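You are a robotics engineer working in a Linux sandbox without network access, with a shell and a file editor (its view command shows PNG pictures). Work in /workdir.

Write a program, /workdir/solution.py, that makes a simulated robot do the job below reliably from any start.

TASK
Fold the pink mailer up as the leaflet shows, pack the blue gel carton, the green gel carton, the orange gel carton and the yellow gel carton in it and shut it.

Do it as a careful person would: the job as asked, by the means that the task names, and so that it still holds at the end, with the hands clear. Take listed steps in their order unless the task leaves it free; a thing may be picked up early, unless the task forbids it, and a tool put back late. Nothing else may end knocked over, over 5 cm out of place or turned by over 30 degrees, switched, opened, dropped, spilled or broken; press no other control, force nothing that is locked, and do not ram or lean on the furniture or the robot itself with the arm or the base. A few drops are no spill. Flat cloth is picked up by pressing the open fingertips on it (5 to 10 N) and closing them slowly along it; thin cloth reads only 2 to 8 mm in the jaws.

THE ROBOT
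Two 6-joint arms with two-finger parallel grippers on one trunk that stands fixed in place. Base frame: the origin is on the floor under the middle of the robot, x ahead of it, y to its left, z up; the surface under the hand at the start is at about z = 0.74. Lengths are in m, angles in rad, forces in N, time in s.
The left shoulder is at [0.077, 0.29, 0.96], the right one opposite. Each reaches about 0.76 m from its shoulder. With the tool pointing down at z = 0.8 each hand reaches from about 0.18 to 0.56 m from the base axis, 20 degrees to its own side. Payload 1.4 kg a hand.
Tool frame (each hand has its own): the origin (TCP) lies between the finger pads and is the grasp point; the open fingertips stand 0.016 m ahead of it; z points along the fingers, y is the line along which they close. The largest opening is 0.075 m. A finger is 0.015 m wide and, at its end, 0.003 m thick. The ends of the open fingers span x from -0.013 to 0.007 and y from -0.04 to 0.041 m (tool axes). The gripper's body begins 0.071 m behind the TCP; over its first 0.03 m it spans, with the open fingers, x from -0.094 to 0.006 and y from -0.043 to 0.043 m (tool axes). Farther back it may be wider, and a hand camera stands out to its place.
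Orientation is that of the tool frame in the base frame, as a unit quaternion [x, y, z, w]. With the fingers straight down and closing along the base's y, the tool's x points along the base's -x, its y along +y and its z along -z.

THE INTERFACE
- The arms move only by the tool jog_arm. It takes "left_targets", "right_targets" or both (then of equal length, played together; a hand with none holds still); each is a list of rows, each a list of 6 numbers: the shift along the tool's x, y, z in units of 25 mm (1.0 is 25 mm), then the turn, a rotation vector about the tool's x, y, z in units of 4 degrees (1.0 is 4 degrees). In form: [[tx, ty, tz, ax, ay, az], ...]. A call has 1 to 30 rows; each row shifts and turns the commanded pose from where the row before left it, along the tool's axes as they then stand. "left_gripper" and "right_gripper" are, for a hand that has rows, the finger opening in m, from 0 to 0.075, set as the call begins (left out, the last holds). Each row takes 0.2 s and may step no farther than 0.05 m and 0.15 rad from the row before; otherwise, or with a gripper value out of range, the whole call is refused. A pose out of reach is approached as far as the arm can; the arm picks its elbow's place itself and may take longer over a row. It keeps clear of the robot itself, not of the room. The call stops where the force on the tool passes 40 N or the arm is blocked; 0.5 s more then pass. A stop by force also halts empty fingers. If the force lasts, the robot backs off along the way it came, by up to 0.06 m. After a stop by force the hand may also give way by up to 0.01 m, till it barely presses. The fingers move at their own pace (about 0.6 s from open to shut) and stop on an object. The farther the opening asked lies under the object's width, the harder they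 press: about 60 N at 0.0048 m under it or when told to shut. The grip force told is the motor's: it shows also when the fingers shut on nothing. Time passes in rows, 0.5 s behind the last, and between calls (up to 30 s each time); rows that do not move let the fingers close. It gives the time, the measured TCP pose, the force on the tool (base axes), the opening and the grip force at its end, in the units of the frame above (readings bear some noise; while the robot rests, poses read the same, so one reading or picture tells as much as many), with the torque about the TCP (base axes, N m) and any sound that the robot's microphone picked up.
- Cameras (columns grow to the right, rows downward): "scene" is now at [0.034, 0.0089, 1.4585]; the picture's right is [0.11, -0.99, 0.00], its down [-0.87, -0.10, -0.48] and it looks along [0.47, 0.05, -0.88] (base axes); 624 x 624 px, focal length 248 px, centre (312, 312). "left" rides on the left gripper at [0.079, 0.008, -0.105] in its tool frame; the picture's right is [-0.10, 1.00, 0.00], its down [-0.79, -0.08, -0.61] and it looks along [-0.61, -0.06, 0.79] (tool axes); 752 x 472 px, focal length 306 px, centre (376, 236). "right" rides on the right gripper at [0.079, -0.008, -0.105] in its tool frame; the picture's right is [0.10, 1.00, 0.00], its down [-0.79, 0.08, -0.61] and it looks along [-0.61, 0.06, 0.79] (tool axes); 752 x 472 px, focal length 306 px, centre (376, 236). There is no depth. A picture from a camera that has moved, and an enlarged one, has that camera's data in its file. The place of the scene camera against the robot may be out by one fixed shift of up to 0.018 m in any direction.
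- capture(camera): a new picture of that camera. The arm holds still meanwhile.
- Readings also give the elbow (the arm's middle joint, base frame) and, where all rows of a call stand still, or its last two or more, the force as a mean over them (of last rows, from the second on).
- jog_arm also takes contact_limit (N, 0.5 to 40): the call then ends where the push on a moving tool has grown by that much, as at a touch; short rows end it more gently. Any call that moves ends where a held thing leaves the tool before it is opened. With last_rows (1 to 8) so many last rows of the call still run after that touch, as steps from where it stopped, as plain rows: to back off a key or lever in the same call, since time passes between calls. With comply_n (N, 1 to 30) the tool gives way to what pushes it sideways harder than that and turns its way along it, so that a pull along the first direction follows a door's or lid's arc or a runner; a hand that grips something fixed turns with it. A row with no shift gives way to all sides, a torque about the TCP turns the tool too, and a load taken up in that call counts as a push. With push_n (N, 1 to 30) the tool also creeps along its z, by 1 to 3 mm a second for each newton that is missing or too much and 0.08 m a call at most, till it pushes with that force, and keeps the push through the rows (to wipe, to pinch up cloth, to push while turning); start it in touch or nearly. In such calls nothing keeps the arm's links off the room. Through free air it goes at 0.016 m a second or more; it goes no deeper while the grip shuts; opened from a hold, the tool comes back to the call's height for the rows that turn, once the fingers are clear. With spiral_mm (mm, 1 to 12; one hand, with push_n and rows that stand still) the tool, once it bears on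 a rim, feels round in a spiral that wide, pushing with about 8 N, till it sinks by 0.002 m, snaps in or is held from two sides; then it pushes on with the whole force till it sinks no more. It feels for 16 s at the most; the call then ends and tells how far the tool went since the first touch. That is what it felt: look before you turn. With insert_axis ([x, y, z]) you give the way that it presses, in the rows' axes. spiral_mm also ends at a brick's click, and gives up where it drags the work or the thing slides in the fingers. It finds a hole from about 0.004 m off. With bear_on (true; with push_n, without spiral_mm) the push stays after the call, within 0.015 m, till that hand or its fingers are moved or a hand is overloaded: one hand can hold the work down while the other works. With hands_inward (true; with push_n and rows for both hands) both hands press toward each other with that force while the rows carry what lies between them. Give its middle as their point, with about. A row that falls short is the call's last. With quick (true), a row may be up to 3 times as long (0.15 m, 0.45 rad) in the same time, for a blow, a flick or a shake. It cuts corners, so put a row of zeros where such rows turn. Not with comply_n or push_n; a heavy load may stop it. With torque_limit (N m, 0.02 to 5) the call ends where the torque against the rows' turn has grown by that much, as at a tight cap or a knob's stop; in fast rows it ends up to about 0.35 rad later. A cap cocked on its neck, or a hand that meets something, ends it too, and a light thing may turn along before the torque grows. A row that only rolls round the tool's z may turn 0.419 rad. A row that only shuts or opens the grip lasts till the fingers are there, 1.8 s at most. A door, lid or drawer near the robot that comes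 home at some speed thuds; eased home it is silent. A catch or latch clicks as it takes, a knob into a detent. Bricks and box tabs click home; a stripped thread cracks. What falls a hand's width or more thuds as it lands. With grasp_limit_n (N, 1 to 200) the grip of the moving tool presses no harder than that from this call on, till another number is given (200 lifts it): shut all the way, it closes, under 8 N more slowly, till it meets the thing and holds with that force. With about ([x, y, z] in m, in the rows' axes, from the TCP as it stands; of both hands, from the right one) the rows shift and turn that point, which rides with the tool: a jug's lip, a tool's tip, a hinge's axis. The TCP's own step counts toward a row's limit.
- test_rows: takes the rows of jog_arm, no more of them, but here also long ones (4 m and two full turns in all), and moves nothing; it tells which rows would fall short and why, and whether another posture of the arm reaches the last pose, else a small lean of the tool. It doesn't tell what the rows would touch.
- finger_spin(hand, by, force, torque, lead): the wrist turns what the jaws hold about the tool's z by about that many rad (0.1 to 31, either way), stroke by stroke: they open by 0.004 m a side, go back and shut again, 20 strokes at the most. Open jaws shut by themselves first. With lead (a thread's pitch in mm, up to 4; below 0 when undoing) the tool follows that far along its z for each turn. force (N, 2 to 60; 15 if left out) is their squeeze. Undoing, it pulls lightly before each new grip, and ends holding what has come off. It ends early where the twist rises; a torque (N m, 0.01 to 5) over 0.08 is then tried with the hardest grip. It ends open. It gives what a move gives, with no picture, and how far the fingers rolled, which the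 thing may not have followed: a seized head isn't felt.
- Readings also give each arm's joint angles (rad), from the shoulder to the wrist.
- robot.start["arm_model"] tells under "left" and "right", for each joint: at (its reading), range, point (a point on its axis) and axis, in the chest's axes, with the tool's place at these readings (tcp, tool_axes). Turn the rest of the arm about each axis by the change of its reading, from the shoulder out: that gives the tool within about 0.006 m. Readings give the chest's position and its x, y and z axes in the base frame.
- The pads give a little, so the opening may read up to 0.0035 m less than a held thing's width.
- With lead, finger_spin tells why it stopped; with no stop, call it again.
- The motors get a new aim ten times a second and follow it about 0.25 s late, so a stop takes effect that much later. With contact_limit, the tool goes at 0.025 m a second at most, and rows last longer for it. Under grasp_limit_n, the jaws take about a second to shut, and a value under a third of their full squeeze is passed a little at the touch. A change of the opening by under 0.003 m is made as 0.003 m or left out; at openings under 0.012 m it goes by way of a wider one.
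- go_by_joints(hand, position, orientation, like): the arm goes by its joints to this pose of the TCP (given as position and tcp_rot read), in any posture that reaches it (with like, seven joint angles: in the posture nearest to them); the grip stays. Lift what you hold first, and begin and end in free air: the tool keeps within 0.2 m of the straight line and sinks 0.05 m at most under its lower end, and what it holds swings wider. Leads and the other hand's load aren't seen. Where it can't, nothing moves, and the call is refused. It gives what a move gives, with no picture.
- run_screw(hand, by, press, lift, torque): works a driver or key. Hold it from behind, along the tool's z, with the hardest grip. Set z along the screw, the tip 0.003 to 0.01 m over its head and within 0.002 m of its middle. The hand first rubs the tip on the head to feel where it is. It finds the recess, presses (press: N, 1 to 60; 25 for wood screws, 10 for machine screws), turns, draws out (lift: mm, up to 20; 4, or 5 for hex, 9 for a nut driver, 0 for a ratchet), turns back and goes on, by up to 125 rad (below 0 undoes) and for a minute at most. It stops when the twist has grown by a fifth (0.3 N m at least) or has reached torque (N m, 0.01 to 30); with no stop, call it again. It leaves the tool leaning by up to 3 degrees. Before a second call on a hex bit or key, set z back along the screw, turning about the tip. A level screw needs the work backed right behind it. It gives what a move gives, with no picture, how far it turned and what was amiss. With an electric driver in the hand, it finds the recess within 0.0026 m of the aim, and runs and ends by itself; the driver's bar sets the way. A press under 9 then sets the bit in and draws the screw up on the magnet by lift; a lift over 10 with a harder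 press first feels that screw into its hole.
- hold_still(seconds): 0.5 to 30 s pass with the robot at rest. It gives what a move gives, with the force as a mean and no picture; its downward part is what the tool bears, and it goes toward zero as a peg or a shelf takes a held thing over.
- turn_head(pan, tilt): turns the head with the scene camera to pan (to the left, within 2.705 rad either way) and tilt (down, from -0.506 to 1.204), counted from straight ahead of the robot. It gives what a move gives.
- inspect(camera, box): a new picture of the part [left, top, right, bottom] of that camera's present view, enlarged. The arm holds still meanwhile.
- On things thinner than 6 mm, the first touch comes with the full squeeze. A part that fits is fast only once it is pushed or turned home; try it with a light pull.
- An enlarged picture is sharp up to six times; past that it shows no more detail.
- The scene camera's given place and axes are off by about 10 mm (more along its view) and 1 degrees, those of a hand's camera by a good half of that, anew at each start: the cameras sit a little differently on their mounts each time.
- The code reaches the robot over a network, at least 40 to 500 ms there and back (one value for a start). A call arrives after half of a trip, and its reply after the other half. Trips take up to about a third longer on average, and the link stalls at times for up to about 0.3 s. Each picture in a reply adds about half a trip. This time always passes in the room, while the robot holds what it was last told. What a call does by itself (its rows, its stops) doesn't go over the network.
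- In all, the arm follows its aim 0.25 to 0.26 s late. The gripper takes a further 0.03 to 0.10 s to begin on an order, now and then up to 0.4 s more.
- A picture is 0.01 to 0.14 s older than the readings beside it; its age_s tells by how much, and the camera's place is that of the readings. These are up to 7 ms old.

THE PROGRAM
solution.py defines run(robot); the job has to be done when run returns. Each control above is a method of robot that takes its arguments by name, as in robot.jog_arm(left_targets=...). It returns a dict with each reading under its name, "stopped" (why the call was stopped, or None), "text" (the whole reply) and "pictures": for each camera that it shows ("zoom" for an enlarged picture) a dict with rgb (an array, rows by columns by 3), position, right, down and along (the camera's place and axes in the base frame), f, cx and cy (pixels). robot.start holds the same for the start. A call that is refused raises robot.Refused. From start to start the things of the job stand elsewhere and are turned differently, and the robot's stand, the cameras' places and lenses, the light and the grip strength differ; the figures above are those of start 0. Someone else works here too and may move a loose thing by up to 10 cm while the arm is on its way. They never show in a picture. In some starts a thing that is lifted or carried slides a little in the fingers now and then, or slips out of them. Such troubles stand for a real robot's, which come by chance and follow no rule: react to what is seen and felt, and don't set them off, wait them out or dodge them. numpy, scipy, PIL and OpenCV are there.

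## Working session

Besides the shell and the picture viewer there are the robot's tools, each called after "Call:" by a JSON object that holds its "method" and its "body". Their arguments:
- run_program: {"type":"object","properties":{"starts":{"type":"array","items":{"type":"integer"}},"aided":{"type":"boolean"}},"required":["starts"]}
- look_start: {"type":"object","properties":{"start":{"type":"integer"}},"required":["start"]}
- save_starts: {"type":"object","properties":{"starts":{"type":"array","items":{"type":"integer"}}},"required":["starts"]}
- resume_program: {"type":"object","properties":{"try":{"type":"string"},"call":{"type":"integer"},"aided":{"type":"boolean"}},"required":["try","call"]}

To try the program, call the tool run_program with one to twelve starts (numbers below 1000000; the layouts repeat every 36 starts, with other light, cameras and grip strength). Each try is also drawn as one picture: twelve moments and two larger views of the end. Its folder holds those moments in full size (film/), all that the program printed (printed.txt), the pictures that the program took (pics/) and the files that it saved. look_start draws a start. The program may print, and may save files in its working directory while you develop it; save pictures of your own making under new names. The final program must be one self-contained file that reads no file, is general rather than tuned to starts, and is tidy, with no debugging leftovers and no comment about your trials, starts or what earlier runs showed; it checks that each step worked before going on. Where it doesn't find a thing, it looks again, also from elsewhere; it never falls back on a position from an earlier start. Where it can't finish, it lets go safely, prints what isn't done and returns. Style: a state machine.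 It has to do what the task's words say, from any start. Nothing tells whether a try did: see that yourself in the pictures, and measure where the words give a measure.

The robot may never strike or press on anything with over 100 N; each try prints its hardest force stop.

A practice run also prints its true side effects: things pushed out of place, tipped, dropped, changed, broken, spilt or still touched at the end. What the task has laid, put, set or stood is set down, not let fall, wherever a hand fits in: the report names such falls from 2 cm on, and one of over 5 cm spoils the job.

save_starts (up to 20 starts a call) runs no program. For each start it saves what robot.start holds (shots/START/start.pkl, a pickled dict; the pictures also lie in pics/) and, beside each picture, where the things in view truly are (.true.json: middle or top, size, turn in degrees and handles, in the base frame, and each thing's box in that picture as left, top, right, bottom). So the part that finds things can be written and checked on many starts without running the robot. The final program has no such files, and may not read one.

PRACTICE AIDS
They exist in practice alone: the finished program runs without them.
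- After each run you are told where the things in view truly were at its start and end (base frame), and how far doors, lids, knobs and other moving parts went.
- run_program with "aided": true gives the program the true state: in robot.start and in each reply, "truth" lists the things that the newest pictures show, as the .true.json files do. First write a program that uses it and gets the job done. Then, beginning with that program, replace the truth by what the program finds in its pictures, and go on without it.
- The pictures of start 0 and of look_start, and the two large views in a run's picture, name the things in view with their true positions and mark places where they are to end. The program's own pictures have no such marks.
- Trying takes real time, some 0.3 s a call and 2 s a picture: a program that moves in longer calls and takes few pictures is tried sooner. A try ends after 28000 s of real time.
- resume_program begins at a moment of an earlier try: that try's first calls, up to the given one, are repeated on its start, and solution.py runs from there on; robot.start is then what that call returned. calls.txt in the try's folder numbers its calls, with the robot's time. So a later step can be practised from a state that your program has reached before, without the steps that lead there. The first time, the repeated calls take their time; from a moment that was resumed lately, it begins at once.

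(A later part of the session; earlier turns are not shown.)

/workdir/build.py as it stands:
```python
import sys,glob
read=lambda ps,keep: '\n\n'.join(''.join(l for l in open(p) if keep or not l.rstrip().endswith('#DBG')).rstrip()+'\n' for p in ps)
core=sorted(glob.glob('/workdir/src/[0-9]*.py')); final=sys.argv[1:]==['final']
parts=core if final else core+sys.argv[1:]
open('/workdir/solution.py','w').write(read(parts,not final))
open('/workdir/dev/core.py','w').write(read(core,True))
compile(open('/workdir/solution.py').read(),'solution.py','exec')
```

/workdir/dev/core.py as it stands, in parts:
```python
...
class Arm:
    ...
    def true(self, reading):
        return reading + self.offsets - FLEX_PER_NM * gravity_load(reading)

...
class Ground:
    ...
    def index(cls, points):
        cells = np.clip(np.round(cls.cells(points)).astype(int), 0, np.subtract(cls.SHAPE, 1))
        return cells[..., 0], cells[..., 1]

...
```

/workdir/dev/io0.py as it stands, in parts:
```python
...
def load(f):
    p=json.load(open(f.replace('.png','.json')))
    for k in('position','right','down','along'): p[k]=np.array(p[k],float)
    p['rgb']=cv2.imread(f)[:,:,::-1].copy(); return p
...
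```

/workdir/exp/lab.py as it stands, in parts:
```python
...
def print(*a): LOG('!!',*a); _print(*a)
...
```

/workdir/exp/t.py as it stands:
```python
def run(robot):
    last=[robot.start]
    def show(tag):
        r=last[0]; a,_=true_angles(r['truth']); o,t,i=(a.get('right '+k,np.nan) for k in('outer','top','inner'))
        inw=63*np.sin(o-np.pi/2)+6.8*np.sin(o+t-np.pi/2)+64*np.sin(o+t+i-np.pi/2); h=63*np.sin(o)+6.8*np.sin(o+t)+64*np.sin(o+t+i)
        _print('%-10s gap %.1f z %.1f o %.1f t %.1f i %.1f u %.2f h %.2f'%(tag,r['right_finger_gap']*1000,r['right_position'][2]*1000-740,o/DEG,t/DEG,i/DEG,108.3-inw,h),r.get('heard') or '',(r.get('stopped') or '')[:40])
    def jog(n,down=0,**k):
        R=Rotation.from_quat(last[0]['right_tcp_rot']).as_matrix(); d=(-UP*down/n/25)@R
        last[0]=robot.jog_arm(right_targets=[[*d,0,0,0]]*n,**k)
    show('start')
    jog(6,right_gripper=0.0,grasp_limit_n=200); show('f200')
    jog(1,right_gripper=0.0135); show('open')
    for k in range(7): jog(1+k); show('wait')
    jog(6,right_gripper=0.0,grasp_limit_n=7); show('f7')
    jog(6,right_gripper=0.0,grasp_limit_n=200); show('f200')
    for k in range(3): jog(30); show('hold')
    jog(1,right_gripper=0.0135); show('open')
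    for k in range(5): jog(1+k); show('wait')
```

```bash
cd /workdir && cat src/70_job.py; cat exp/lab.py
```

```text
# ---------------------------------------------------------------- the job

MOST_TRIES, MOST_TROUBLES, MOST_DRAGS = 5, 25, 5


class Job:
    """The state machine. Each state does a piece of the job, looks at what came of it and gives the next state."""

    def __init__(self, robot):
        self.robot, self.body = robot, Body(robot)
        self.eyes, self.hands, self.calibration = Eyes(self.body), Hands(self.body), Calibration(self.body.arms)
        self.tries, self.drags, self.seated, self.packed, self.changing = Counter(), 0, set(), [], {}
        self.hands.mailer, self.wary, self.mapped, self.upset = Mailer.lying(400, 0, 0), True, False, False

    @property
    def mailer(self):
        return self.hands.mailer

    @property
    def table(self):
        return self.hands.table

    @property
    def degrees(self):
        return {name: angle / DEG for name, angle in self.mailer.angles.items()}

    def run(self):
        state, troubles = self.look_round, 0
        while state:
            try:
                self.recover()
                state = state()
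            except (Trouble, self.robot.Refused) as trouble:
                troubles += 1
                print(f'Trouble in {state.__name__}: {trouble}')
                self.upset = True
                if isinstance(trouble, Impasse) or troubles > MOST_TROUBLES:
                    return self.give_up(state)
        print('Done: the mailer is folded, packed and shut.')

    # ---- the states

    def look_round(self):
        """Find the flat mailer and the cartons, and map the table."""
        self.count('look round')
        for arm in self.body.arms:
            self.body.anchor(arm, arm.reading)
            self.hands.go(arm, np.r_[arm.aim[0], PARKED[1:]])
            self.hands.park(arm)
        self.eyes.aim_head()
        self.hands.mailer, score = search_mailer(self.eyes.wide(), self.mailer, np.arange(0, 360, 4) * DEG)
        self.fit_scene_camera(self.eyes.close(corners_of(self.mailer), 45), 1.0)
        self.eyes.wood['scene'] = wood_colour([self.eyes.last.seen_from(*self.eyes.camera)], self.mailer)
        self.map_table()
        return self.calibrate

    def calibrate(self):
        """Let each hand's camera see the flat mailer, first where it lies and then where the work is to begin."""
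        self.count('calibrate')
        first, shots = not self.calibration.guesses, []
        for arm in self.body.arms:
            arm.opening = 0.0
            for q in survey_postures(Scene(self.mailer, self.table, self.body.other(arm).balls()), arm, 5 if first else 8):
                self.hands.go(arm, q, 40.0)
                view = self.eyes.hand(arm)
                shots.append((arm, arm.reading, view))
            self.hands.park(arm)
        view = self.eyes.close(corners_of(self.mailer), 45)
        self.check_unmoved(view)
        aims = [arm.as_read(arm.aim) for arm in self.body.arms]
        self.hands.mailer = self.calibration.add(self.mailer, shots)
        for arm, aim in zip(self.body.arms, aims):
            arm.aim = arm.true(aim)
            views = [view.seen_from(*arm.camera(arm.true(reading))) for own, reading, view in shots if own is arm]
            self.eyes.wood[arm.name] = wood_colour(views, self.mailer)
        self.fit_scene_camera(view, 1e-3)
        self.map_table()
        self.note_calibration()  #DBG
        if first:
            return self.bring_in
        return self.fold_walls if self.calibration.good_shots() >= 6 else self.calibrate

    def bring_in(self):
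        """Slide the flat mailer to where its front wall can be folded."""
        flat, raised = self.mailer.angles, {**self.mailer.angles, **Step('pry front').outcome()}
        pry, fold = Step('pry front').choices(flat), Step('fold front').choices(raised)

        def cost_at(mailer):
            cost = plan_cost(best_plans(pry, mailer, self.table))
            return cost if cost > POOR_PLAN else max(cost, plan_cost(best_plans(fold, mailer.folded(raised), self.table)))

        remote = pose_distance(pose_of(self.mailer), HOME) > 220 and not self.drags
        return self.bring_in if self.improve_place(cost_at, cost_at(self.mailer) + remote, GOOD_PLAN) else self.calibrate

    def fold_walls(self):
        return self.fold_walls if self.fold(wall_steps(self.degrees, self.tries)) else self.fold_sides

    def fold_sides(self):
        return self.fold_sides if self.fold(side_steps(self.degrees, self.tries, self.seated)) else self.fold_lid

    def fold_lid(self):
        return self.fold_lid if self.fold(lid_steps(self.degrees, self.tries)) else self.pack

    def pack(self):
        """Pack one more carton, or bring one within reach."""
        self.find_cartons()
        if not self.table.cartons:
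            return self.close

        def cost_at(mailer):
            return packing_cost(mailer, self.table, len(self.packed))

        if not self.improve_place(cost_at, cost_at(self.mailer), 0.5, 30):
            kind, colour, plan = carton_plan(self.mailer, self.table, len(self.packed))
            self.count(f'{kind} the {colour} carton')
            self.note_plan(f'{kind} {colour}', [plan])  #DBG
            carton = self.table.cartons[colour]
            self.check_carton(self.hands.approach(plan), colour)
            self.hands.table = self.table.holding({other: snug(block) for other, block in self.table.cartons.items() if other != colour})
            if kind == 'rake':
                self.hands.rake(plan)
            else:
                self.hands.carry(plan)
            self.drags = 0
            self.look()
        return self.pack

    def close(self):
        """Shut the lid, and see that it stays shut."""
        slope = 180 - self.degrees['back'] - self.degrees['lid']
        if slope < 5:
            self.body.wait(10)
            self.look()
            return None if 180 - self.degrees['back'] - self.degrees['lid'] < 5 else self.close
        self.fold([Step('shut' if slope < 16 else 'close')])
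        return self.close

    # ---- acting

    def count(self, act):
        self.tries[act] += 1
        if self.tries[act] > MOST_TRIES:
            raise Impasse(f'{act} did not work')

    def fold(self, steps):
        """Do one of some steps, or slide the mailer to where one can be done; tells whether there was any."""
        if not steps:
            return False
        options = {step: step.choices(self.mailer.angles) for step in steps}
        step, plans = min(((step, best_plans(options[step], self.mailer, self.table)) for step in steps), key=lambda each: plan_cost(each[1]))

        def cost_at(mailer):
            return plan_cost(best_plans([choice for each in steps[:2] for choice in options[each]], mailer, self.table))

        if not self.improve_place(cost_at, plan_cost(plans), GOOD_PLAN * len(plans or [1])):
            if not plans:
                raise Impasse(f'no way to {step}')
            self.note_plan(step, plans)  #DBG
            self.hands.approach(plans[-1])
            self.check_unmoved(self.eyes.close(corners_of(self.mailer), 30))
            self.count(step)
            self.drags, self.changing = 0, step.outcome()
            clicked = self.hands.work(self.action(step.kind), *plans)
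            self.look()
            if clicked:
                self.seated.add(step.side)
        return True

    def action(self, kind):
        hands = self.hands
        if kind == 'curl side':
            return lambda plan: hands.overfold(plan, 35)
        return {'pry front': hands.pry, 'pry ear': hands.pry, 'pry side': hands.pry, 'fold front': hands.overfold,
                'raise back': hands.overfold, 'fold back': hands.overfold, 'fold tuck': hands.overfold,
                'roll first side': hands.roll, 'roll side': hands.roll, 'close': hands.close}.get(kind, hands.stroke)

    def improve_place(self, cost_at, cost, good, most=80):
        """Slide the mailer toward a better place unless it lies well enough; tells whether it was moved."""
        if cost <= good * (1 + self.drags) or self.drags >= MOST_DRAGS:
            return False
        route = Route(self.mailer, self.table, not self.packed)
        cell, least = route.find_place(cost_at, most)
        if not least < cost - 0.15:
            return False
        self.drags += 1
        plan, end = route.drag(cell)
        self.note_plan('drag to %s' % (pose_of(end) / (1, 1, DEG) + (0, 0, 90)).round(), [plan])  #DBG
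        self.hands.approach(plan)
        self.check_unmoved(self.eyes.close(corners_of(self.mailer), 30))
        self.hands.drag(plan, end)
        self.look()
        return True

    def recover(self):
        if self.upset:
            self.hands.let_go()
            if self.mapped:
                self.look()
            self.upset = False

    def give_up(self, state):
        with contextlib.suppress(Trouble, self.robot.Refused):
            self.hands.let_go()
            self.hands.clear()
        loose = [colour for colour in COLOURS if colour not in self.packed]
        print(f"Not done: stopped in {state.__name__}; the mailer is not shut; cartons not packed: {', '.join(loose) or 'none'}.")

    # ---- looking

    def fit_scene_camera(self, view, loose):
        self.hands.mailer, view, _, (good, bad) = fit_camera(self.mailer, view, (15, DEG), FAR_REACHES, loose)
        if good < 3 * bad or good < 100:
            raise Trouble('the flat mailer was not found')
        self.eyes.camera = view.place, view.axes

    def map_table(self):
        self.find_cartons()
        self.table.tray = tray_under(self.table.cartons.values())
        self.table.survey(self.eyes.last, self.eyes.wood['scene'], self.mailer)
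        self.mapped = True

    def look(self):
        """Take the hands away and see how the mailer is now."""
        self.hands.clear()
        self.hands.mailer, self.changing = self.follow(), {}

    def check_unmoved(self, view):
        good, bad = agreement(self.mailer, view)
        self.note_check(good, bad)  #DBG
        wary, self.wary = self.wary, True
        if wary and bad > 1.5 * good + 15:
            self.wary = False
            raise Trouble('the mailer has been moved')

    def check_carton(self, arm, colour):
        carton = self.table.cartons[colour]
        found = find_carton(self.eyes.hand(arm), self.eyes.wood[arm.name], colour, carton.middle[2] - CARTON[2] / 2, self.mailer)
        self.note_carton(carton, found)  #DBG
        wary, self.wary = self.wary, True
        if wary and (not found or np.linalg.norm(found[0].middle - carton.middle) > 12):
            self.wary = False
            raise Trouble(f'the {colour} carton has been moved')

    def find_cartons(self):
        """See which cartons lie in their places in the mailer, and where the others are."""
        wood, wide, spots = self.eyes.wood['scene'], self.eyes.wide(), {}
        for colour in COLOURS:
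            pixels = colour_patch(wide, wood, colour)
            if pixels is not None and len(pixels):
                spots[colour] = wide.on_level(wide.place + wide.rays(np.median(pixels, axis=0)), TABLE + 30)
        missing = [colour for colour in COLOURS if colour not in spots]
        if missing:
            self.count('finding the cartons')
            raise Trouble(f'the {missing[0]} carton is not in sight')
        cartons = {}
        while spots:
            first = next(iter(spots.values()))
            group = [colour for colour, spot in spots.items() if np.linalg.norm(spot - first) < 260]
            view = self.eyes.close([spots.pop(colour) for colour in group], 75)
            for colour in group:
                cartons[colour] = self.carton_in(view, colour)
        self.packed = []
        for across, _ in CARTON_PLACES:
            here = [colour for colour, carton in cartons.items() if lies_at(self.mailer, carton, across)]
            if not here:
                break
            self.packed.append(here[0])
            del cartons[here[0]]
        self.table.cartons = cartons

    def carton_in(self, view, colour):
        """A carton, on the level of whatever it lies on."""
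        level = TABLE + TRAY[2]
        for _ in range(2):
            found = find_carton(view, self.eyes.wood['scene'], colour, level, self.mailer)
            if not found:
                self.count('finding the cartons')
                raise Trouble(f'the {colour} carton is not in sight')
            foot = np.r_[found[0].middle[:2], TABLE, 0]
            if self.table.tray is None or self.table.tray.room(foot) < 1:
                level = TABLE + TRAY[2]
            else:
                level = TABLE + BOARD * (self.mailer.distance('base', foot[None, :3])[0] < 5)
        return found[0]


def lies_at(mailer, carton, across):
    u, v, _ = (carton.middle - mailer.place) @ mailer.axes
    return abs(u - 1.05 * across) < 17 and abs(v) < 28 and abs(np.cos(carton.heading - mailer.heading)) < 0.3


def run(robot):
    Job(robot).run()
import pickle,time,traceback
np.set_printoptions(suppress=True,precision=1,linewidth=200)
TRUE_NAMES={'front':'front wall','back':'back wall','tuck':'tuck flap'}
def true_name(n):
    n=TRUE_NAMES.get(n,n).replace('outer','outer wall').replace('inner','inner wall').replace(' top',' wall top').replace(' wing',' lid wing')
    return 'pink mailer '+n
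def true_angles(truth):
    T={t['name']:t for t in truth}; ang={n:T[true_name(n)]['now']*DEG for n in PANELS if 'now' in T.get(true_name(n),{})}
    return ang,T
def short(k): return k.replace('left ','L').replace('right ','R').replace(' ear','E').replace('front','F').replace('back','B').replace('outer','o').replace('inner','i').replace('top','t').replace('wing','w')
def fmt(a): return ' '.join('%s=%.0f'%(short(k),v/DEG) for k,v in a.items())
class Tap:
    def __init__(s,r): s.r=r; s.start=r.start; s.calls=0; s.last=r.start; s.Refused=r.Refused; s.moved=0; s.t=0; s.truth={t['name']:t for t in r.start.get('truth',[])}; s.when={}
    def __getattr__(s,k):
        f=getattr(s.r,k)
        def g(**kw):
            s.calls+=1; s.last=f(**kw); s.t=s.last.get('t',s.t)
            if 'left_position' in s.last: s.moved=s.calls
            for t in s.last.get('truth',[]): s.truth[t['name']]=t; s.when[t['name']]=s.calls
            if s.last.get('heard'): LOG('   SOUND',s.last['heard'])
            if s.last.get('stopped'): LOG('   STOP',s.last['stopped'][:200])
            return s.last
        return g
NOTES=[]
def LOG(*a): NOTES.append(' '.join(map(str,a)))
RESUME=None; STOP_AT=None; USE_TRUTH=True
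class Lab(Job):
    def __init__(s,robot):
        robot=Tap(robot); s.meta=[]; s.line=''; s.shown={}; saved=None; s.off=np.zeros(2)
        if RESUME:
            saved=pickle.load(open('/workdir/runs/%s/meta.pkl'%RESUME[0],'rb')); robot.start={**saved['start'],**robot.start,'pictures':saved['start']['pictures']}
        Job.__init__(s,robot); s.hands.note=s.note; s.start={k:v for k,v in robot.start.items()}
        if saved:
            m=[x for x in saved['looks'] if x['call']==RESUME[1]][0]; robot.calls=RESUME[1]
            for arm,(o,mt) in zip(s.body.arms,m['arms']): arm.offsets,arm.mount=o,mt; s.body.anchor(arm,arm.reading)
            s.eyes.camera,s.eyes.wood,s.seated,s.packed,s.off=m['camera'],m['wood'],set(m['seated']),m['packed'],m['off']
            s.tries=Counter({(Step(*k) if isinstance(k,tuple) else k):v for k,v in m['tries']}); s.hands.mailer=Mailer.lying(*m['prior']); s.changing=m['changing']
            t=s.table; t.tray=Block(*saved['tray']); t.inside=saved['inside']; t.field=np.repeat(saved['field'],2,0); s.mapped=True
            def look_round():
                s.look(); s.find_cartons(); return getattr(s,RESUME[2] if len(RESUME)>2 else m['state'])
            s.look_round=look_round
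        for name in('bring_in','fold_walls','fold_sides','fold_lid','pack','close'):
            def wrap(f=getattr(s,name),name=name):
                def g():
                    s.state=name
                    if name==STOP_AT: raise Impasse('stop')
                    return f()
                g.__name__=name; return g
            setattr(s,name,wrap())
        s.state='calibrate'
        if saved:
            for n,a in m['true'].items(): robot.truth.setdefault(true_name(n),dict(name=true_name(n),now=a/DEG))
    def note(s,tag,arm,pic=False):
        r=s.body.reply; tr=(s.robot.capture(camera='scene') if pic and 'truth' in r and DETAIL else r).get('truth',[]); ang,T=true_angles(tr)
        t,R=tool_pose(arm.aim,arm.side); A=about(2,s.mailer.heading); f=lambda v:' '.join('%.0f'%x for x in v@A)
        ch={k:v for k,v in ang.items() if abs(v-s.shown.get(k,0))>1*DEG}; s.shown.update(ch)
        mv=f(np.r_[np.array(T['pink mailer']['centre'][:2])*1000+s.off-s.mailer.place[:2],0])[:-2]+' %.0f'%((T['pink mailer']['yaw']-s.mailer.heading/DEG+180)%360-180) if 'pink mailer' in T else ''
        LOG(f' {tag:8s}{arm.name[0]} c{s.robot.calls} gap {arm.gap:.1f} lag',f(arm.point()-t-R@TIP),'rot',f(turn_vector(arm.pose[1]@R.T)/DEG),'F',f(np.linalg.lstsq(spot_rates(arm.q,arm.side,TIP)/(STICTION*STIFFNESS)[:,None],(arm.command-arm.reading)/STICTION,rcond=None)[0]),'|',fmt(ch),'| mv',mv)
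    def note_plan(s,step,plans):
        s.line='%s %s %.1f'%(step,''.join('LR'[p.side<0] for p in plans),plan_cost(plans)); LOG('==',s.line,'t%.0f'%s.robot.t)
        for p in plans:
            t,R=tool_pose(p.q[2],p.side); LOG('   tip',(t+R@TIP-s.mailer.place)@s.mailer.axes,'z',R[:,2]@s.mailer.axes*10,'x',R[:,0]@s.mailer.axes*10)
    def note_check(s,good,bad): LOG('   check',good,bad)
    def note_carton(s,carton,found):
        T={t['name']:t for t in s.robot.last.get('truth',[])}
        LOG('   carton',carton.middle,found and ((found[0].middle-carton.middle),'%.0f'%(((found[0].heading-carton.heading)/DEG+90)%180-90),'%.1f'%found[1]))
    def note_calibration(s):
        cal=s.calibration; res=[]
        for i,(pv,ax,w) in cal.fits.items():
            arm,rd,_,k=cal.shots[i]; cam=arm.camera(arm.true(rd)); m=cal.mailers[k]
            res.append(np.r_[arm.side,pivot_of(*cam)-m.point('base',pv),turn_vector(cam[1]@(m.axes@ax).T)/DEG])
        res=np.array(res); T={t['name']:t for t in s.robot.last.get('truth',[])+s.start.get('truth',[])[:0]}
        tr={t['name']:t for t in s.robot.capture(camera='scene').get('truth',[])} if 'truth' in s.robot.last else {}
        if tr: s.off=s.mailer.place[:2]-np.array(tr['pink mailer']['centre'][:2])*1000
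        LOG('CAL',len(cal.fits),'/',len(cal.shots),'off',s.off,[np.sqrt(np.mean(np.square(res[res[:,0]==k,1:]),0)).round(1).tolist() for k in(1,-1)],'camshift',s.eyes.camera[0]-camera_of(s.robot.last['pictures']['scene' if 'scene' in s.robot.last['pictures'] else 'zoom'])[0])
        for a in s.body.arms: LOG('   ',a.offsets/DEG,a.mount[0])
        if tr: LOG('   cartons',[(b.middle[:2]-np.array(tr[c+' gel carton']['centre'][:2])*1000).round().tolist() for c,b in s.table.cartons.items() if c+' gel carton' in tr])
    def follow(s):
        m=s.mailer; t=s.table
        meta=dict(call=s.robot.moved,state=s.state,arms=[(a.offsets,a.mount) for a in s.body.arms],camera=s.eyes.camera,wood=dict(s.eyes.wood),seated=list(s.seated),packed=list(s.packed),off=s.off,
            tries=[(tuple(k) if isinstance(k,tuple) else k,v) for k,v in s.tries.items()],prior=(*m.place[:2],m.heading,dict(m.angles)),changing=dict(s.changing),hidden=s.eyes.hidden(),line=s.line,
            before=getattr(s,'before',dict(m.angles)),cartons=[(b.middle,b.heading) for b in t.cartons.values()])
        s.meta.append(meta)
        if USE_TRUTH:
            wide=s.eyes.wide(); meta['wide']=s.robot.calls; tr=list(s.robot.truth.values()); ang,T=true_angles(tr); m=m.folded({**s.changing,**ang})
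            c=np.array(T['pink mailer']['centre'][:2])*1000+s.off; true=Mailer.lying(*c,T['pink mailer']['yaw']*DEG,m.angles)
            view=s.eyes.close(corners_of(true),30); meta['zoom']=s.robot.calls
            x,_,counts=fit_edges(lambda x:(shifted(true,x),[view]),(3,3,DEG),(5,3,3)); new=shifted(true,x)
            new=new.folded({k:0.0 for k,v in new.angles.items() if abs(v)<1.5*DEG}); extra='fit %s %d/%d'%(x/(1,1,DEG),*counts)
        else:
            new=Job.follow(s); meta['zoom']=s.robot.calls; ang,T=true_angles(s.robot.truth.values()); extra='%.2f'%getattr(s,'trust',0)
            if ang:
                extra+=' ERR '+fmt({k:new.angles[k]-v for k,v in ang.items() if abs(new.angles[k]-v)>3.5*DEG})
                if 'pink mailer' in T: extra+=' pos %s'%(new.place[:2]-np.array(T['pink mailer']['centre'][:2])*1000-s.off).round()
        meta.update(true=ang,when={n:s.robot.when.get(true_name(n),0) for n in ang},pose=T.get('pink mailer'),result=(*new.place[:2],new.heading,dict(new.angles)))
        ch={k:v for k,v in new.angles.items() if abs(v-meta['before'][k])>2.5*DEG or k in s.changing}; s.before=dict(new.angles); s.shown=dict(new.angles)
        LOG('## c%d'%meta['call'],s.line,'->',fmt(ch),'| (%.0f,%.0f,%.0f)'%(*new.place[:2],pose_of(new)[2]/DEG+90),'moved %.0f'%np.linalg.norm(new.place-s.mailer.place),extra); s.line='(look)'
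        return new
DETAIL=True
_print=print
def print(*a): LOG('!!',*a); _print(*a)
def run(robot):
    t0=time.process_time(); lab=Lab(robot)
    try: lab.run()
    except Exception: print(traceback.format_exc()[-900:])
    t=lab.table; _print('t %.0f calls %d cpu %.0f'%(lab.robot.t,lab.robot.calls,time.process_time()-t0))
    open('notes.txt','w').write('\n'.join(NOTES)+'\n')
    pickle.dump(dict(start=lab.start,looks=lab.meta,tray=t.tray and (t.tray.middle,2*t.tray.half,t.tray.heading),inside=t.inside,field=t.field[::2]),open('meta.pkl','wb'))
```

```bash
cd /workdir && ls runs | tail -12; for r in 062 063 064; do echo == $r; cat runs/${r}_start23/printed.txt | cut -c1-130; done
```

```text
055_start29
055_start7
055_start9
056_start9
057_start9
058_start9
059_start9
060_start9
061_start23
062_start23
063_start23
064_start23
== 062
start      gap 16.8 z 39.2 o 90.1 t 76.0 i 93.4 u 89.9 h 1.7  
f3         gap 17.1 z 39.2 o 89.9 t 75.9 i 93.8 u 90.3 h 1.7  
f4         gap 17.1 z 39.2 o 89.8 t 75.9 i 93.8 u 90.3 h 1.8  
f5         gap 17.1 z 39.2 o 89.8 t 76.0 i 93.8 u 90.4 h 1.7  
f6         gap 16.8 z 39.0 o 89.7 t 76.1 i 93.8 u 90.5 h 1.7  
f7         gap 16.8 z 39.0 o 89.6 t 76.1 i 93.8 u 90.5 h 1.7  
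f10        gap 16.8 z 38.9 o 89.5 t 76.2 i 93.9 u 90.7 h 1.7  
f15        gap 16.2 z 38.9 o 89.5 t 75.6 i 94.9 u 91.2 h 1.7  
f25        gap 14.8 z 39.1 o 89.8 t 73.2 i 98.9 u 93.0 h 1.6  
f10        gap 14.8 z 39.1 o 89.8 t 72.9 i 99.3 u 93.1 h 1.6  
down       gap 14.8 z 38.2 o 89.7 t 72.8 i 99.5 u 93.2 h 1.7  
down       gap 14.8 z 37.3 o 89.7 t 72.8 i 99.6 u 93.3 h 1.7  
down       gap 15.1 z 34.1 o 89.7 t 72.7 i 99.7 u 93.4 h 1.7  
down       gap 16.5 z 22.7 o 89.6 t 72.6 i 100.0 u 93.6 h 1.7  
down       gap 15.9 z 18.9 o 89.5 t 71.6 i 102.2 u 94.9 h 1.6  
== 063
start      gap 16.8 z 39.2 o 90.1 t 76.0 i 93.4 u 89.9 h 1.7  
f30        gap 16.2 z 39.2 o 90.1 t 75.1 i 95.0 u 90.7 h 1.7  
f34        gap 15.7 z 39.2 o 90.1 t 74.2 i 96.5 u 91.4 h 1.7  
f38        gap 15.1 z 39.0 o 90.1 t 73.0 i 98.5 u 92.3 h 1.7  
f42        gap 8.7 z 38.5 o 90.0 t 69.5 i 110.6 u 102.0 h 1.4  
f46        gap 8.7 z 38.7 o 90.0 t 69.5 i 110.6 u 102.0 h 1.4  
f50        gap 8.7 z 38.7 o 90.0 t 69.5 i 110.6 u 102.0 h 1.4  
f56        gap 8.7 z 38.7 o 90.0 t 69.5 i 110.6 u 102.0 h 1.4  
f200       gap 8.7 z 38.7 o 90.0 t 69.5 i 110.6 u 102.0 h 1.4  
f30        gap 8.7 z 38.7 o 90.0 t 69.5 i 110.6 u 102.0 h 1.4  
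f15        gap 8.7 z 38.6 o 90.0 t 69.5 i 110.6 u 102.0 h 1.4  
f8         gap 8.7 z 38.6 o 90.0 t 69.5 i 110.6 u 102.0 h 1.4  
f5         gap 8.7 z 38.6 o 90.0 t 69.5 i 110.5 u 101.9 h 1.4  
f3         gap 8.7 z 38.6 o 90.0 t 69.5 i 110.5 u 101.9 h 1.4  
f2         gap 8.7 z 38.6 o 90.0 t 69.5 i 110.5 u 101.9 h 1.4  
f14        gap 8.7 z 38.6 o 90.0 t 69.5 i 110.5 u 101.9 h 1.4  
down       gap 8.7 z 38.2 o 90.0 t 69.5 i 110.5 u 101.9 h 1.4  
down       gap 8.7 z 37.6 o 90.0 t 69.5 i 110.5 u 101.9 h 1.4  
down       gap 8.7 z 37.1 o 90.0 t 69.6 i 110.5 u 102.0 h 1.4  
down       gap 8.7 z 36.5 o 90.0 t 69.6 i 110.5 u 102.0 h 1.4  
down       gap 8.7 z 36.0 o 90.0 t 69.7 i 110.3 u 101.9 h 1.4  
down       gap 8.7 z 31.9 o 90.0 t 70.0 i 110.1 u 102.0 h 1.3  
== 064
start      gap 16.8 z 39.2 o 90.1 t 76.0 i 93.4 u 89.93 h 1.71  
f200       gap 8.4 z 38.6 o 90.0 t 69.2 i 110.9 u 102.05 h 1.41  
open       gap 13.9 z 39.5 o 89.5 t 71.6 i 102.3 u 95.06 h 1.62  
wait       gap 13.9 z 39.5 o 89.5 t 71.6 i 102.3 u 95.06 h 1.62  
wait       gap 13.9 z 39.5 o 89.5 t 71.6 i 102.3 u 95.06 h 1.62  
wait       gap 13.9 z 39.5 o 89.5 t 71.6 i 102.3 u 95.06 h 1.62  
wait       gap 13.9 z 39.4 o 89.5 t 71.6 i 102.3 u 95.06 h 1.62  
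wait       gap 13.9 z 39.4 o 89.5 t 71.6 i 102.3 u 95.06 h 1.62  
wait       gap 13.9 z 39.4 o 89.5 t 71.6 i 102.3 u 95.06 h 1.62  
wait       gap 13.9 z 39.4 o 89.5 t 71.6 i 102.3 u 95.06 h 1.62  
f7         gap 8.7 z 39.2 o 90.0 t 70.0 i 110.1 u 102.02 h 1.33  
f200       gap 8.7 z 39.2 o 90.0 t 70.0 i 110.1 u 102.02 h 1.33  
hold       gap 8.7 z 39.2 o 90.0 t 70.0 i 110.1 u 102.02 h 1.33  
hold       gap 8.7 z 39.2 o 90.0 t 70.0 i 110.1 u 102.02 h 1.33  
hold       gap 8.7 z 39.2 o 90.0 t 69.9 i 110.1 u 101.91 h 1.34  
open       gap 13.9 z 39.2 o 89.8 t 69.5 i 107.1 u 98.14 h 1.53  
wait       gap 13.9 z 39.2 o 89.8 t 69.5 i 107.1 u 98.14 h 1.53  
wait       gap 13.9 z 39.2 o 89.8 t 69.5 i 107.1 u 98.14 h 1.53  
wait       gap 13.9 z 39.2 o 89.8 t 69.5 i 107.1 u 98.14 h 1.53  
wait       gap 13.9 z 39.2 o 89.7 t 69.5 i 107.0 u 98.03 h 1.55  
wait       gap 13.9 z 39.2 o 89.7 t 69.5 i 107.0 u 98.03 h 1.55  
```

```bash
cd /workdir && python3 - <<'E'
import json,glob
f=sorted(glob.glob('shots/7/pics/*scene*.true.json'))[0]
T=json.load(open(f))
T=T if isinstance(T,list) else T.get('things',T)
for t in T:
    if 'right' in t['name'] or t['name']=='pink mailer' or 'leaf' in t['name']: print(t)
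E
ls pics | head -50
```

```text
{'name': 'pink mailer', 'centre': [0.402, -0.069, 0.741], 'size': [0.216, 0.133, 0.003], 'yaw': -71.0, 'tilt': 0, 'foot_top_z': [0.74, 0.743], 'box': [240, 307, 314, 379]}
{'name': 'pink mailer right front ear', 'centre': [0.353, -0.227, 0.741], 'handles': [[0.365, -0.249, 0.741]], 'moves': 'turns', 'axis': [-0.95, -0.32, 0.0], 'pivot': [0.342, -0.2, 0.741], 'now': -0.0, 'shut_open': [90.0, 0.0], 'box': [315, 323, 339, 347]}
{'name': 'pink mailer right outer wall', 'centre': [0.446, -0.202, 0.741], 'moves': 'turns', 'axis': [-0.95, -0.32, 0.0], 'pivot': [0.436, -0.172, 0.741], 'now': 0.0, 'shut_open': [90.0, 0.0], 'box': [288, 294, 330, 333]}
{'name': 'pink mailer right wall top', 'centre': [0.458, -0.235, 0.741], 'moves': 'turns', 'axis': [-0.95, -0.32, 0.0], 'pivot': [0.456, -0.231, 0.741], 'now': 0.0, 'shut_open': [90.0, 0.0], 'box': [303, 294, 330, 320]}
a.png
m_scene0.png
m_scene1.png
top0.png
top1.png
```

```bash
cd /workdir && python3 - <<'E'
s=open('exp/t.py').read()
head=s[:s.index("    show('start')")]
head=head.replace("r.get('heard') or ''","'Fz %.0f'%r['right_wrist_force'][2],r.get('heard') or ''")
open('exp/t_head.py','w').write(head)
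open('exp/t.py','w').write(head+'''    show('start')
    jog(6,right_gripper=0.0,grasp_limit_n=200); show('f200')
    for n in (10,16,22,30):
        jog(12,push_n=n); show('push%d'%n)
        if last[0].get('heard'): return
    for k in range(6):
        jog(3,down=8); show('down')
        if last[0].get('heard') or last[0].get('stopped'): return
STOP_AT=None
''')
E
python3 build.py exp/lab.py exp/t.py; sed -n 140,153p src/37_moves.py; sed -n 1,14p src/37_moves.py
```

```text
def fold_angles(first, last):
    """The angles of a crease on the way to a fold and, in three steps, back to where it then rests."""
    return np.r_[np.linspace(first, last, 2 + int((last - first) / (14 * DEG))), np.linspace(last, kept(last), 4)[1:]]


def crease_moments(name, angles, rest):
    """The moment of a panel's crease while it goes through some angles; it grows no further once the crease gives."""
    outline, panel = PANELS[name].outline, PANELS[name]
    length = np.ptp(outline[abs((outline - panel.hinge) @ panel.outward) < 0.1] @ panel.axis)
    most = np.maximum(np.maximum.accumulate(angles), rest / 0.64 + 10 * DEG)
    return CREASE * length * (angles - kept(most)) / (most - kept(most))


# ---------------------------------------------------------------- the tracks of the single folds

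OVERFOLD, STANDING = 140 * DEG, 60 * DEG
HOLD_PRESS, CINCH_PRESS, SEAT_PRESS, DRAG_PRESS, DRAG_GAP = 18.0, 11.0, 11.0, 7.0, 72.0
FINGER_BACK = np.array([-30.0, 0.0, -16.0])
CREASE = 1.3
PRY_BACK, PINCH_DEPTH = 4.0, 18.0


def kept(angle):
    """The angle that a crease springs back to from a fold."""
    return 0.64 * (angle - 10 * DEG)
```

Call:
{"method": "resume_program", "body": {"try": "061_start23", "call": 646, "aided": true}}

```text
start 23: the program ran to its end; ended at 1226 s after 7 calls; force stops 1, the hardest at 41 N; side effects: box right side is still touched; box right inner is still touched; picture: runs/065_start23/film.png
truly, at the start (base frame, m): pink mailer middle [0.314, 0.207, 0.741], turned -37.0 degrees; blue gel carton middle [0.581, 0.038, 0.766], turned -164.0 degrees; pink mailer inside top [0.317, 0.21, 0.743], turned -37.0 degrees; green gel carton middle [0.596, -0.031, 0.766], turned -169.0 degrees; orange gel carton middle [0.611, -0.099, 0.766], turned -166.0 degrees; yellow gel carton middle [0.627, -0.167, 0.766], turned -170.0 degrees; pink mailer back wall middle [0.373, 0.285, 0.741], turned to -0.0 degrees (shut 90.0, open 0.0); pink mailer front wall middle [0.256, 0.128, 0.741], turned to 0.0 degrees (shut 90.0, open 0.0); pink mailer left outer wall middle [0.203, 0.291, 0.741], turned to 0.0 degrees (shut 90.0, open 0.0); pink mailer right outer wall middle [0.426, 0.122, 0.741], turned to 0.0 degrees (shut 90.0, open 0.0); pink mailer left back ear middle [0.265, 0.365, 0.741], turned to 0.0 degrees (shut 90.0, open 0.0); pink mailer right back ear middle [0.48, 0.203, 0.741], turned to 0.0 degrees (shut 90.0, open 0.0); pink mailer left wall top middle [0.175, 0.312, 0.741], turned to 0.0 degrees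 (shut 90.0, open 0.0); pink mailer lid middle [0.431, 0.362, 0.741], turned to 0.0 degrees (shut 90.0, open 0.0); pink mailer right wall top middle [0.454, 0.101, 0.741], turned to 0.0 degrees (shut 90.0, open 0.0); pink mailer right front ear middle [0.364, 0.048, 0.741], turned to -0.0 degrees (shut 90.0, open 0.0)
truly, at the end (base frame, m): pink mailer middle [0.371, 0.073, 0.742], turned -89.0 degrees; pink mailer inside top [0.375, 0.073, 0.744], turned -89.0 degrees; green gel carton middle [0.596, -0.031, 0.766], turned -169.0 degrees; orange gel carton middle [0.611, -0.099, 0.766], turned -166.0 degrees; yellow gel carton middle [0.627, -0.167, 0.766], turned -170.0 degrees; pink mailer right front ear middle [0.337, -0.033, 0.772], turned to 89.8 degrees (shut 90.0, open 0.0); pink mailer right inner wall middle [0.373, -0.029, 0.776], turned to 109.8 degrees (shut 90.0, open 0.0); pink mailer right outer wall middle [0.373, -0.035, 0.774], turned to 90.3 degrees (shut 90.0, open 0.0); pink mailer right wall top middle [0.373, -0.032, 0.806], turned to 70.3 degrees (shut 90.0, open 0.0); pink mailer left front ear middle [0.333, 0.177, 0.772], turned to 90.5 degrees (shut 90.0, open 0.0); pink mailer left back ear middle [0.407, 0.178, 0.773], turned to 91.2 degrees (shut 90.0, open 0.0); pink mailer front wall middle [0.305, 0.072, 0.774], turned to 91.2 degrees (shut 90.0, open 0.0); pink mailer left outer wall middle [0.368, 0.213, 0.742], turned to 0.1 degrees (shut 90.0, open 0.0); pink mailer back wall middle [0.439, 0.074, 0.773], turned to 87.2 degrees (shut 90.0, open 0.0); pink mailer left lid wing middle [0.442, 0.195, 0.871], turned to 1.1 degrees (shut 90.0, open 0.0); pink mailer lid middle [0.445, 0.075, 0.87], turned to -0.2 degrees (shut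 90.0, open 0.0)
truly, parts that move: pink mailer back wall turns from 90 (shut) to 0 (open) degrees: -0 at the start, -0 to 87.8 on the way, 87.2 at the end; pink mailer front wall turns from 90 (shut) to 0 (open) degrees: 0 at the start, 0 to 91.2 on the way, 91.2 at the end; pink mailer left outer wall turns from 90 (shut) to 0 (open) degrees: 0 at the start, 0 to 0.1 on the way, 0.1 at the end; pink mailer right outer wall turns from 90 (shut) to 0 (open) degrees: 0 at the start, 0 to 90.3 on the way, 90.3 at the end; pink mailer left back ear turns from 90 (shut) to 0 (open) degrees: 0 at the start, 0 to 95.2 on the way, 91.2 at the end; pink mailer right back ear turns from 90 (shut) to 0 (open) degrees: 0 at the start, 0 to 0 on the way, 0 at the end; pink mailer left wall top turns from 90 (shut) to 0 (open) degrees: 0 at the start, 0 to 0 on the way, 0 at the end; pink mailer lid turns from 90 (shut) to 0 (open) degrees: 0 at the start, -0.7 to 0 on the way, -0.2 at the end
start      gap 16.8 z 39.2 o 90.1 t 76.0 i 93.4 u 89.93 h 1.71 Fz 9  
f200       gap 8.4 z 38.6 o 90.0 t 69.2 i 110.9 u 102.05 h 1.41 Fz 8  
push10     gap 8.4 z 37.9 o 90.0 t 69.2 i 110.9 u 102.05 h 1.41 Fz 12  
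push16     gap 8.4 z 37.2 o 90.0 t 69.4 i 110.7 u 102.05 h 1.39 Fz 18  
push22     gap 8.4 z 36.6 o 90.1 t 70.0 i 110.1 u 102.02 h 1.31 Fz 22  
push30     gap 8.4 z 35.4 o 90.3 t 70.1 i 109.9 u 101.90 h 1.28 Fz 30  
down       gap 8.4 z 31.8 o 90.3 t 70.2 i 109.9 u 102.01 h 1.27 Fz 32  
down       gap 8.4 z 39.3 o 90.3 t 70.4 i 109.7 u 102.00 h 1.25 Fz 3  stopped in row 3 (right hand): the force
```

```bash
cd /workdir && cat exp/t_head.py > exp/t.py && cat >> exp/t.py <<'E'
    show('start')
    jog(6,right_gripper=0.0,grasp_limit_n=200); show('f200')
    jog(2,right_gripper=0.0135); show('open')
    for f in (2,3,3.5,4,4.5,5,5.5,6,7):
        jog(6,right_gripper=0.0,grasp_limit_n=f); show('f%s'%f)
        if last[0].get('heard'): return
    for f in (1.5,1):
        jog(25,right_gripper=0.0,grasp_limit_n=f); show('f%s'%f)
        if last[0].get('heard'): return
    for k in range(4):
        jog(30); show('hold')
        if last[0].get('heard'): return
STOP_AT=None
E
python3 build.py exp/lab.py exp/t.py
```

```text
(no output)
```

Call:
{"method": "resume_program", "body": {"try": "061_start23", "call": 646, "aided": true}}

```text
start 23: the program ran to its end; ended at 1267 s after 17 calls; force stops 0; side effects: box right side is still touched; box right inner is still touched; box left front ear is still touched; box left back ear is still touched; picture: runs/066_start23/film.png
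truly, at the start (base frame, m): pink mailer middle [0.314, 0.207, 0.741], turned -37.0 degrees; blue gel carton middle [0.581, 0.038, 0.766], turned -164.0 degrees; pink mailer inside top [0.317, 0.21, 0.743], turned -37.0 degrees; green gel carton middle [0.596, -0.031, 0.766], turned -169.0 degrees; orange gel carton middle [0.611, -0.099, 0.766], turned -166.0 degrees; yellow gel carton middle [0.627, -0.167, 0.766], turned -170.0 degrees; pink mailer back wall middle [0.373, 0.285, 0.741], turned to -0.0 degrees (shut 90.0, open 0.0); pink mailer front wall middle [0.256, 0.128, 0.741], turned to 0.0 degrees (shut 90.0, open 0.0); pink mailer left outer wall middle [0.203, 0.291, 0.741], turned to 0.0 degrees (shut 90.0, open 0.0); pink mailer right outer wall middle [0.426, 0.122, 0.741], turned to 0.0 degrees (shut 90.0, open 0.0); pink mailer left back ear middle [0.265, 0.365, 0.741], turned to 0.0 degrees (shut 90.0, open 0.0); pink mailer right back ear middle [0.48, 0.203, 0.741], turned to 0.0 degrees (shut 90.0, open 0.0); pink mailer left wall top middle [0.175, 0.312, 0.741], turned to 0.0 degrees (shut 90.0, open 0.0); pink mailer lid middle [0.431, 0.362, 0.741], turned to 0.0 degrees (shut 90.0, open 0.0); pink mailer right wall top middle [0.454, 0.101, 0.741], turned to 0.0 degrees (shut 90.0, open 0.0); pink mailer right front ear middle [0.364, 0.048, 0.741], turned to -0.0 degrees (shut 90.0, open 0.0)
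truly, at the end (base frame, m): pink mailer middle [0.371, 0.073, 0.741], turned -89.0 degrees; pink mailer inside top [0.375, 0.073, 0.743], turned -89.0 degrees; green gel carton middle [0.596, -0.031, 0.766], turned -169.0 degrees; orange gel carton middle [0.611, -0.099, 0.766], turned -166.0 degrees; yellow gel carton middle [0.627, -0.167, 0.766], turned -170.0 degrees; pink mailer right front ear middle [0.337, -0.033, 0.771], turned to 89.6 degrees (shut 90.0, open 0.0); pink mailer right inner wall middle [0.373, -0.029, 0.776], turned to 110.2 degrees (shut 90.0, open 0.0); pink mailer right outer wall middle [0.373, -0.035, 0.773], turned to 90.0 degrees (shut 90.0, open 0.0); pink mailer right wall top middle [0.373, -0.032, 0.806], turned to 69.9 degrees (shut 90.0, open 0.0); pink mailer left front ear middle [0.333, 0.174, 0.771], turned to 95.4 degrees (shut 90.0, open 0.0); pink mailer left back ear middle [0.407, 0.176, 0.773], turned to 95.3 degrees (shut 90.0, open 0.0); pink mailer front wall middle [0.305, 0.071, 0.773], turned to 91.3 degrees (shut 90.0, open 0.0); pink mailer left outer wall middle [0.368, 0.213, 0.742], turned to 0.1 degrees (shut 90.0, open 0.0); pink mailer back wall middle [0.439, 0.074, 0.773], turned to 87.5 degrees (shut 90.0, open 0.0); pink mailer left lid wing middle [0.441, 0.195, 0.871], turned to 1.1 degrees (shut 90.0, open 0.0); pink mailer lid middle [0.443, 0.074, 0.869], turned to -0.2 degrees (shut 90.0, open 0.0)
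truly, parts that move: pink mailer back wall turns from 90 (shut) to 0 (open) degrees: -0 at the start, -0 to 87.8 on the way, 87.5 at the end; pink mailer front wall turns from 90 (shut) to 0 (open) degrees: 0 at the start, 0 to 91.3 on the way, 91.3 at the end; pink mailer left outer wall turns from 90 (shut) to 0 (open) degrees: 0 at the start, 0 to 0.1 on the way, 0.1 at the end; pink mailer right outer wall turns from 90 (shut) to 0 (open) degrees: 0 at the start, 0 to 90.1 on the way, 90 at the end; pink mailer left back ear turns from 90 (shut) to 0 (open) degrees: 0 at the start, 0 to 95.3 on the way, 95.3 at the end; pink mailer right back ear turns from 90 (shut) to 0 (open) degrees: 0 at the start, 0 to 0 on the way, 0 at the end; pink mailer left wall top turns from 90 (shut) to 0 (open) degrees: 0 at the start, 0 to 0 on the way, 0 at the end; pink mailer lid turns from 90 (shut) to 0 (open) degrees: 0 at the start, -0.7 to 0 on the way, -0.2 at the end
start      gap 16.8 z 39.2 o 90.1 t 76.0 i 93.4 u 89.93 h 1.71 Fz 9  
f200       gap 8.4 z 38.6 o 90.0 t 69.2 i 110.9 u 102.05 h 1.41 Fz 8  
open       gap 13.9 z 39.5 o 89.5 t 71.6 i 102.3 u 95.06 h 1.62 Fz -0  
f2         gap 13.9 z 39.5 o 89.5 t 71.6 i 102.3 u 95.06 h 1.62 Fz 1  
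f3         gap 13.9 z 39.4 o 89.5 t 71.6 i 102.3 u 95.06 h 1.62 Fz 0  
f3.5       gap 13.9 z 39.4 o 89.5 t 71.6 i 102.3 u 95.06 h 1.62 Fz 0  
f4         gap 13.9 z 39.4 o 89.5 t 71.6 i 102.3 u 95.06 h 1.62 Fz 1  
f4.5       gap 8.7 z 39.2 o 90.0 t 70.0 i 110.0 u 101.91 h 1.33 Fz 2  
f5         gap 8.7 z 39.2 o 90.0 t 70.0 i 110.0 u 101.91 h 1.33 Fz 2  
f5.5       gap 8.7 z 39.2 o 90.0 t 70.0 i 110.0 u 101.91 h 1.33 Fz 0  
f6         gap 8.7 z 39.2 o 90.0 t 70.0 i 110.0 u 101.91 h 1.33 Fz 0  
f7         gap 8.7 z 39.2 o 90.0 t 70.0 i 110.0 u 101.91 h 1.33 Fz -0  
f1.5       gap 8.7 z 39.2 o 90.0 t 70.0 i 110.1 u 102.02 h 1.33 Fz 1  
f1         gap 8.7 z 39.2 o 90.0 t 70.0 i 110.1 u 102.02 h 1.33 Fz 1  
hold       gap 8.7 z 39.2 o 90.0 t 70.0 i 110.1 u 102.02 h 1.33 Fz 1  
hold       gap 8.7 z 39.2 o 90.0 t 69.9 i 110.1 u 101.91 h 1.34 Fz 1  
hold       gap 8.7 z 39.2 o 90.0 t 69.9 i 110.1 u 101.91 h 1.34 Fz 0  
hold       gap 8.7 z 39.2 o 90.0 t 69.9 i 110.2 u 102.03 h 1.34 Fz 0
```

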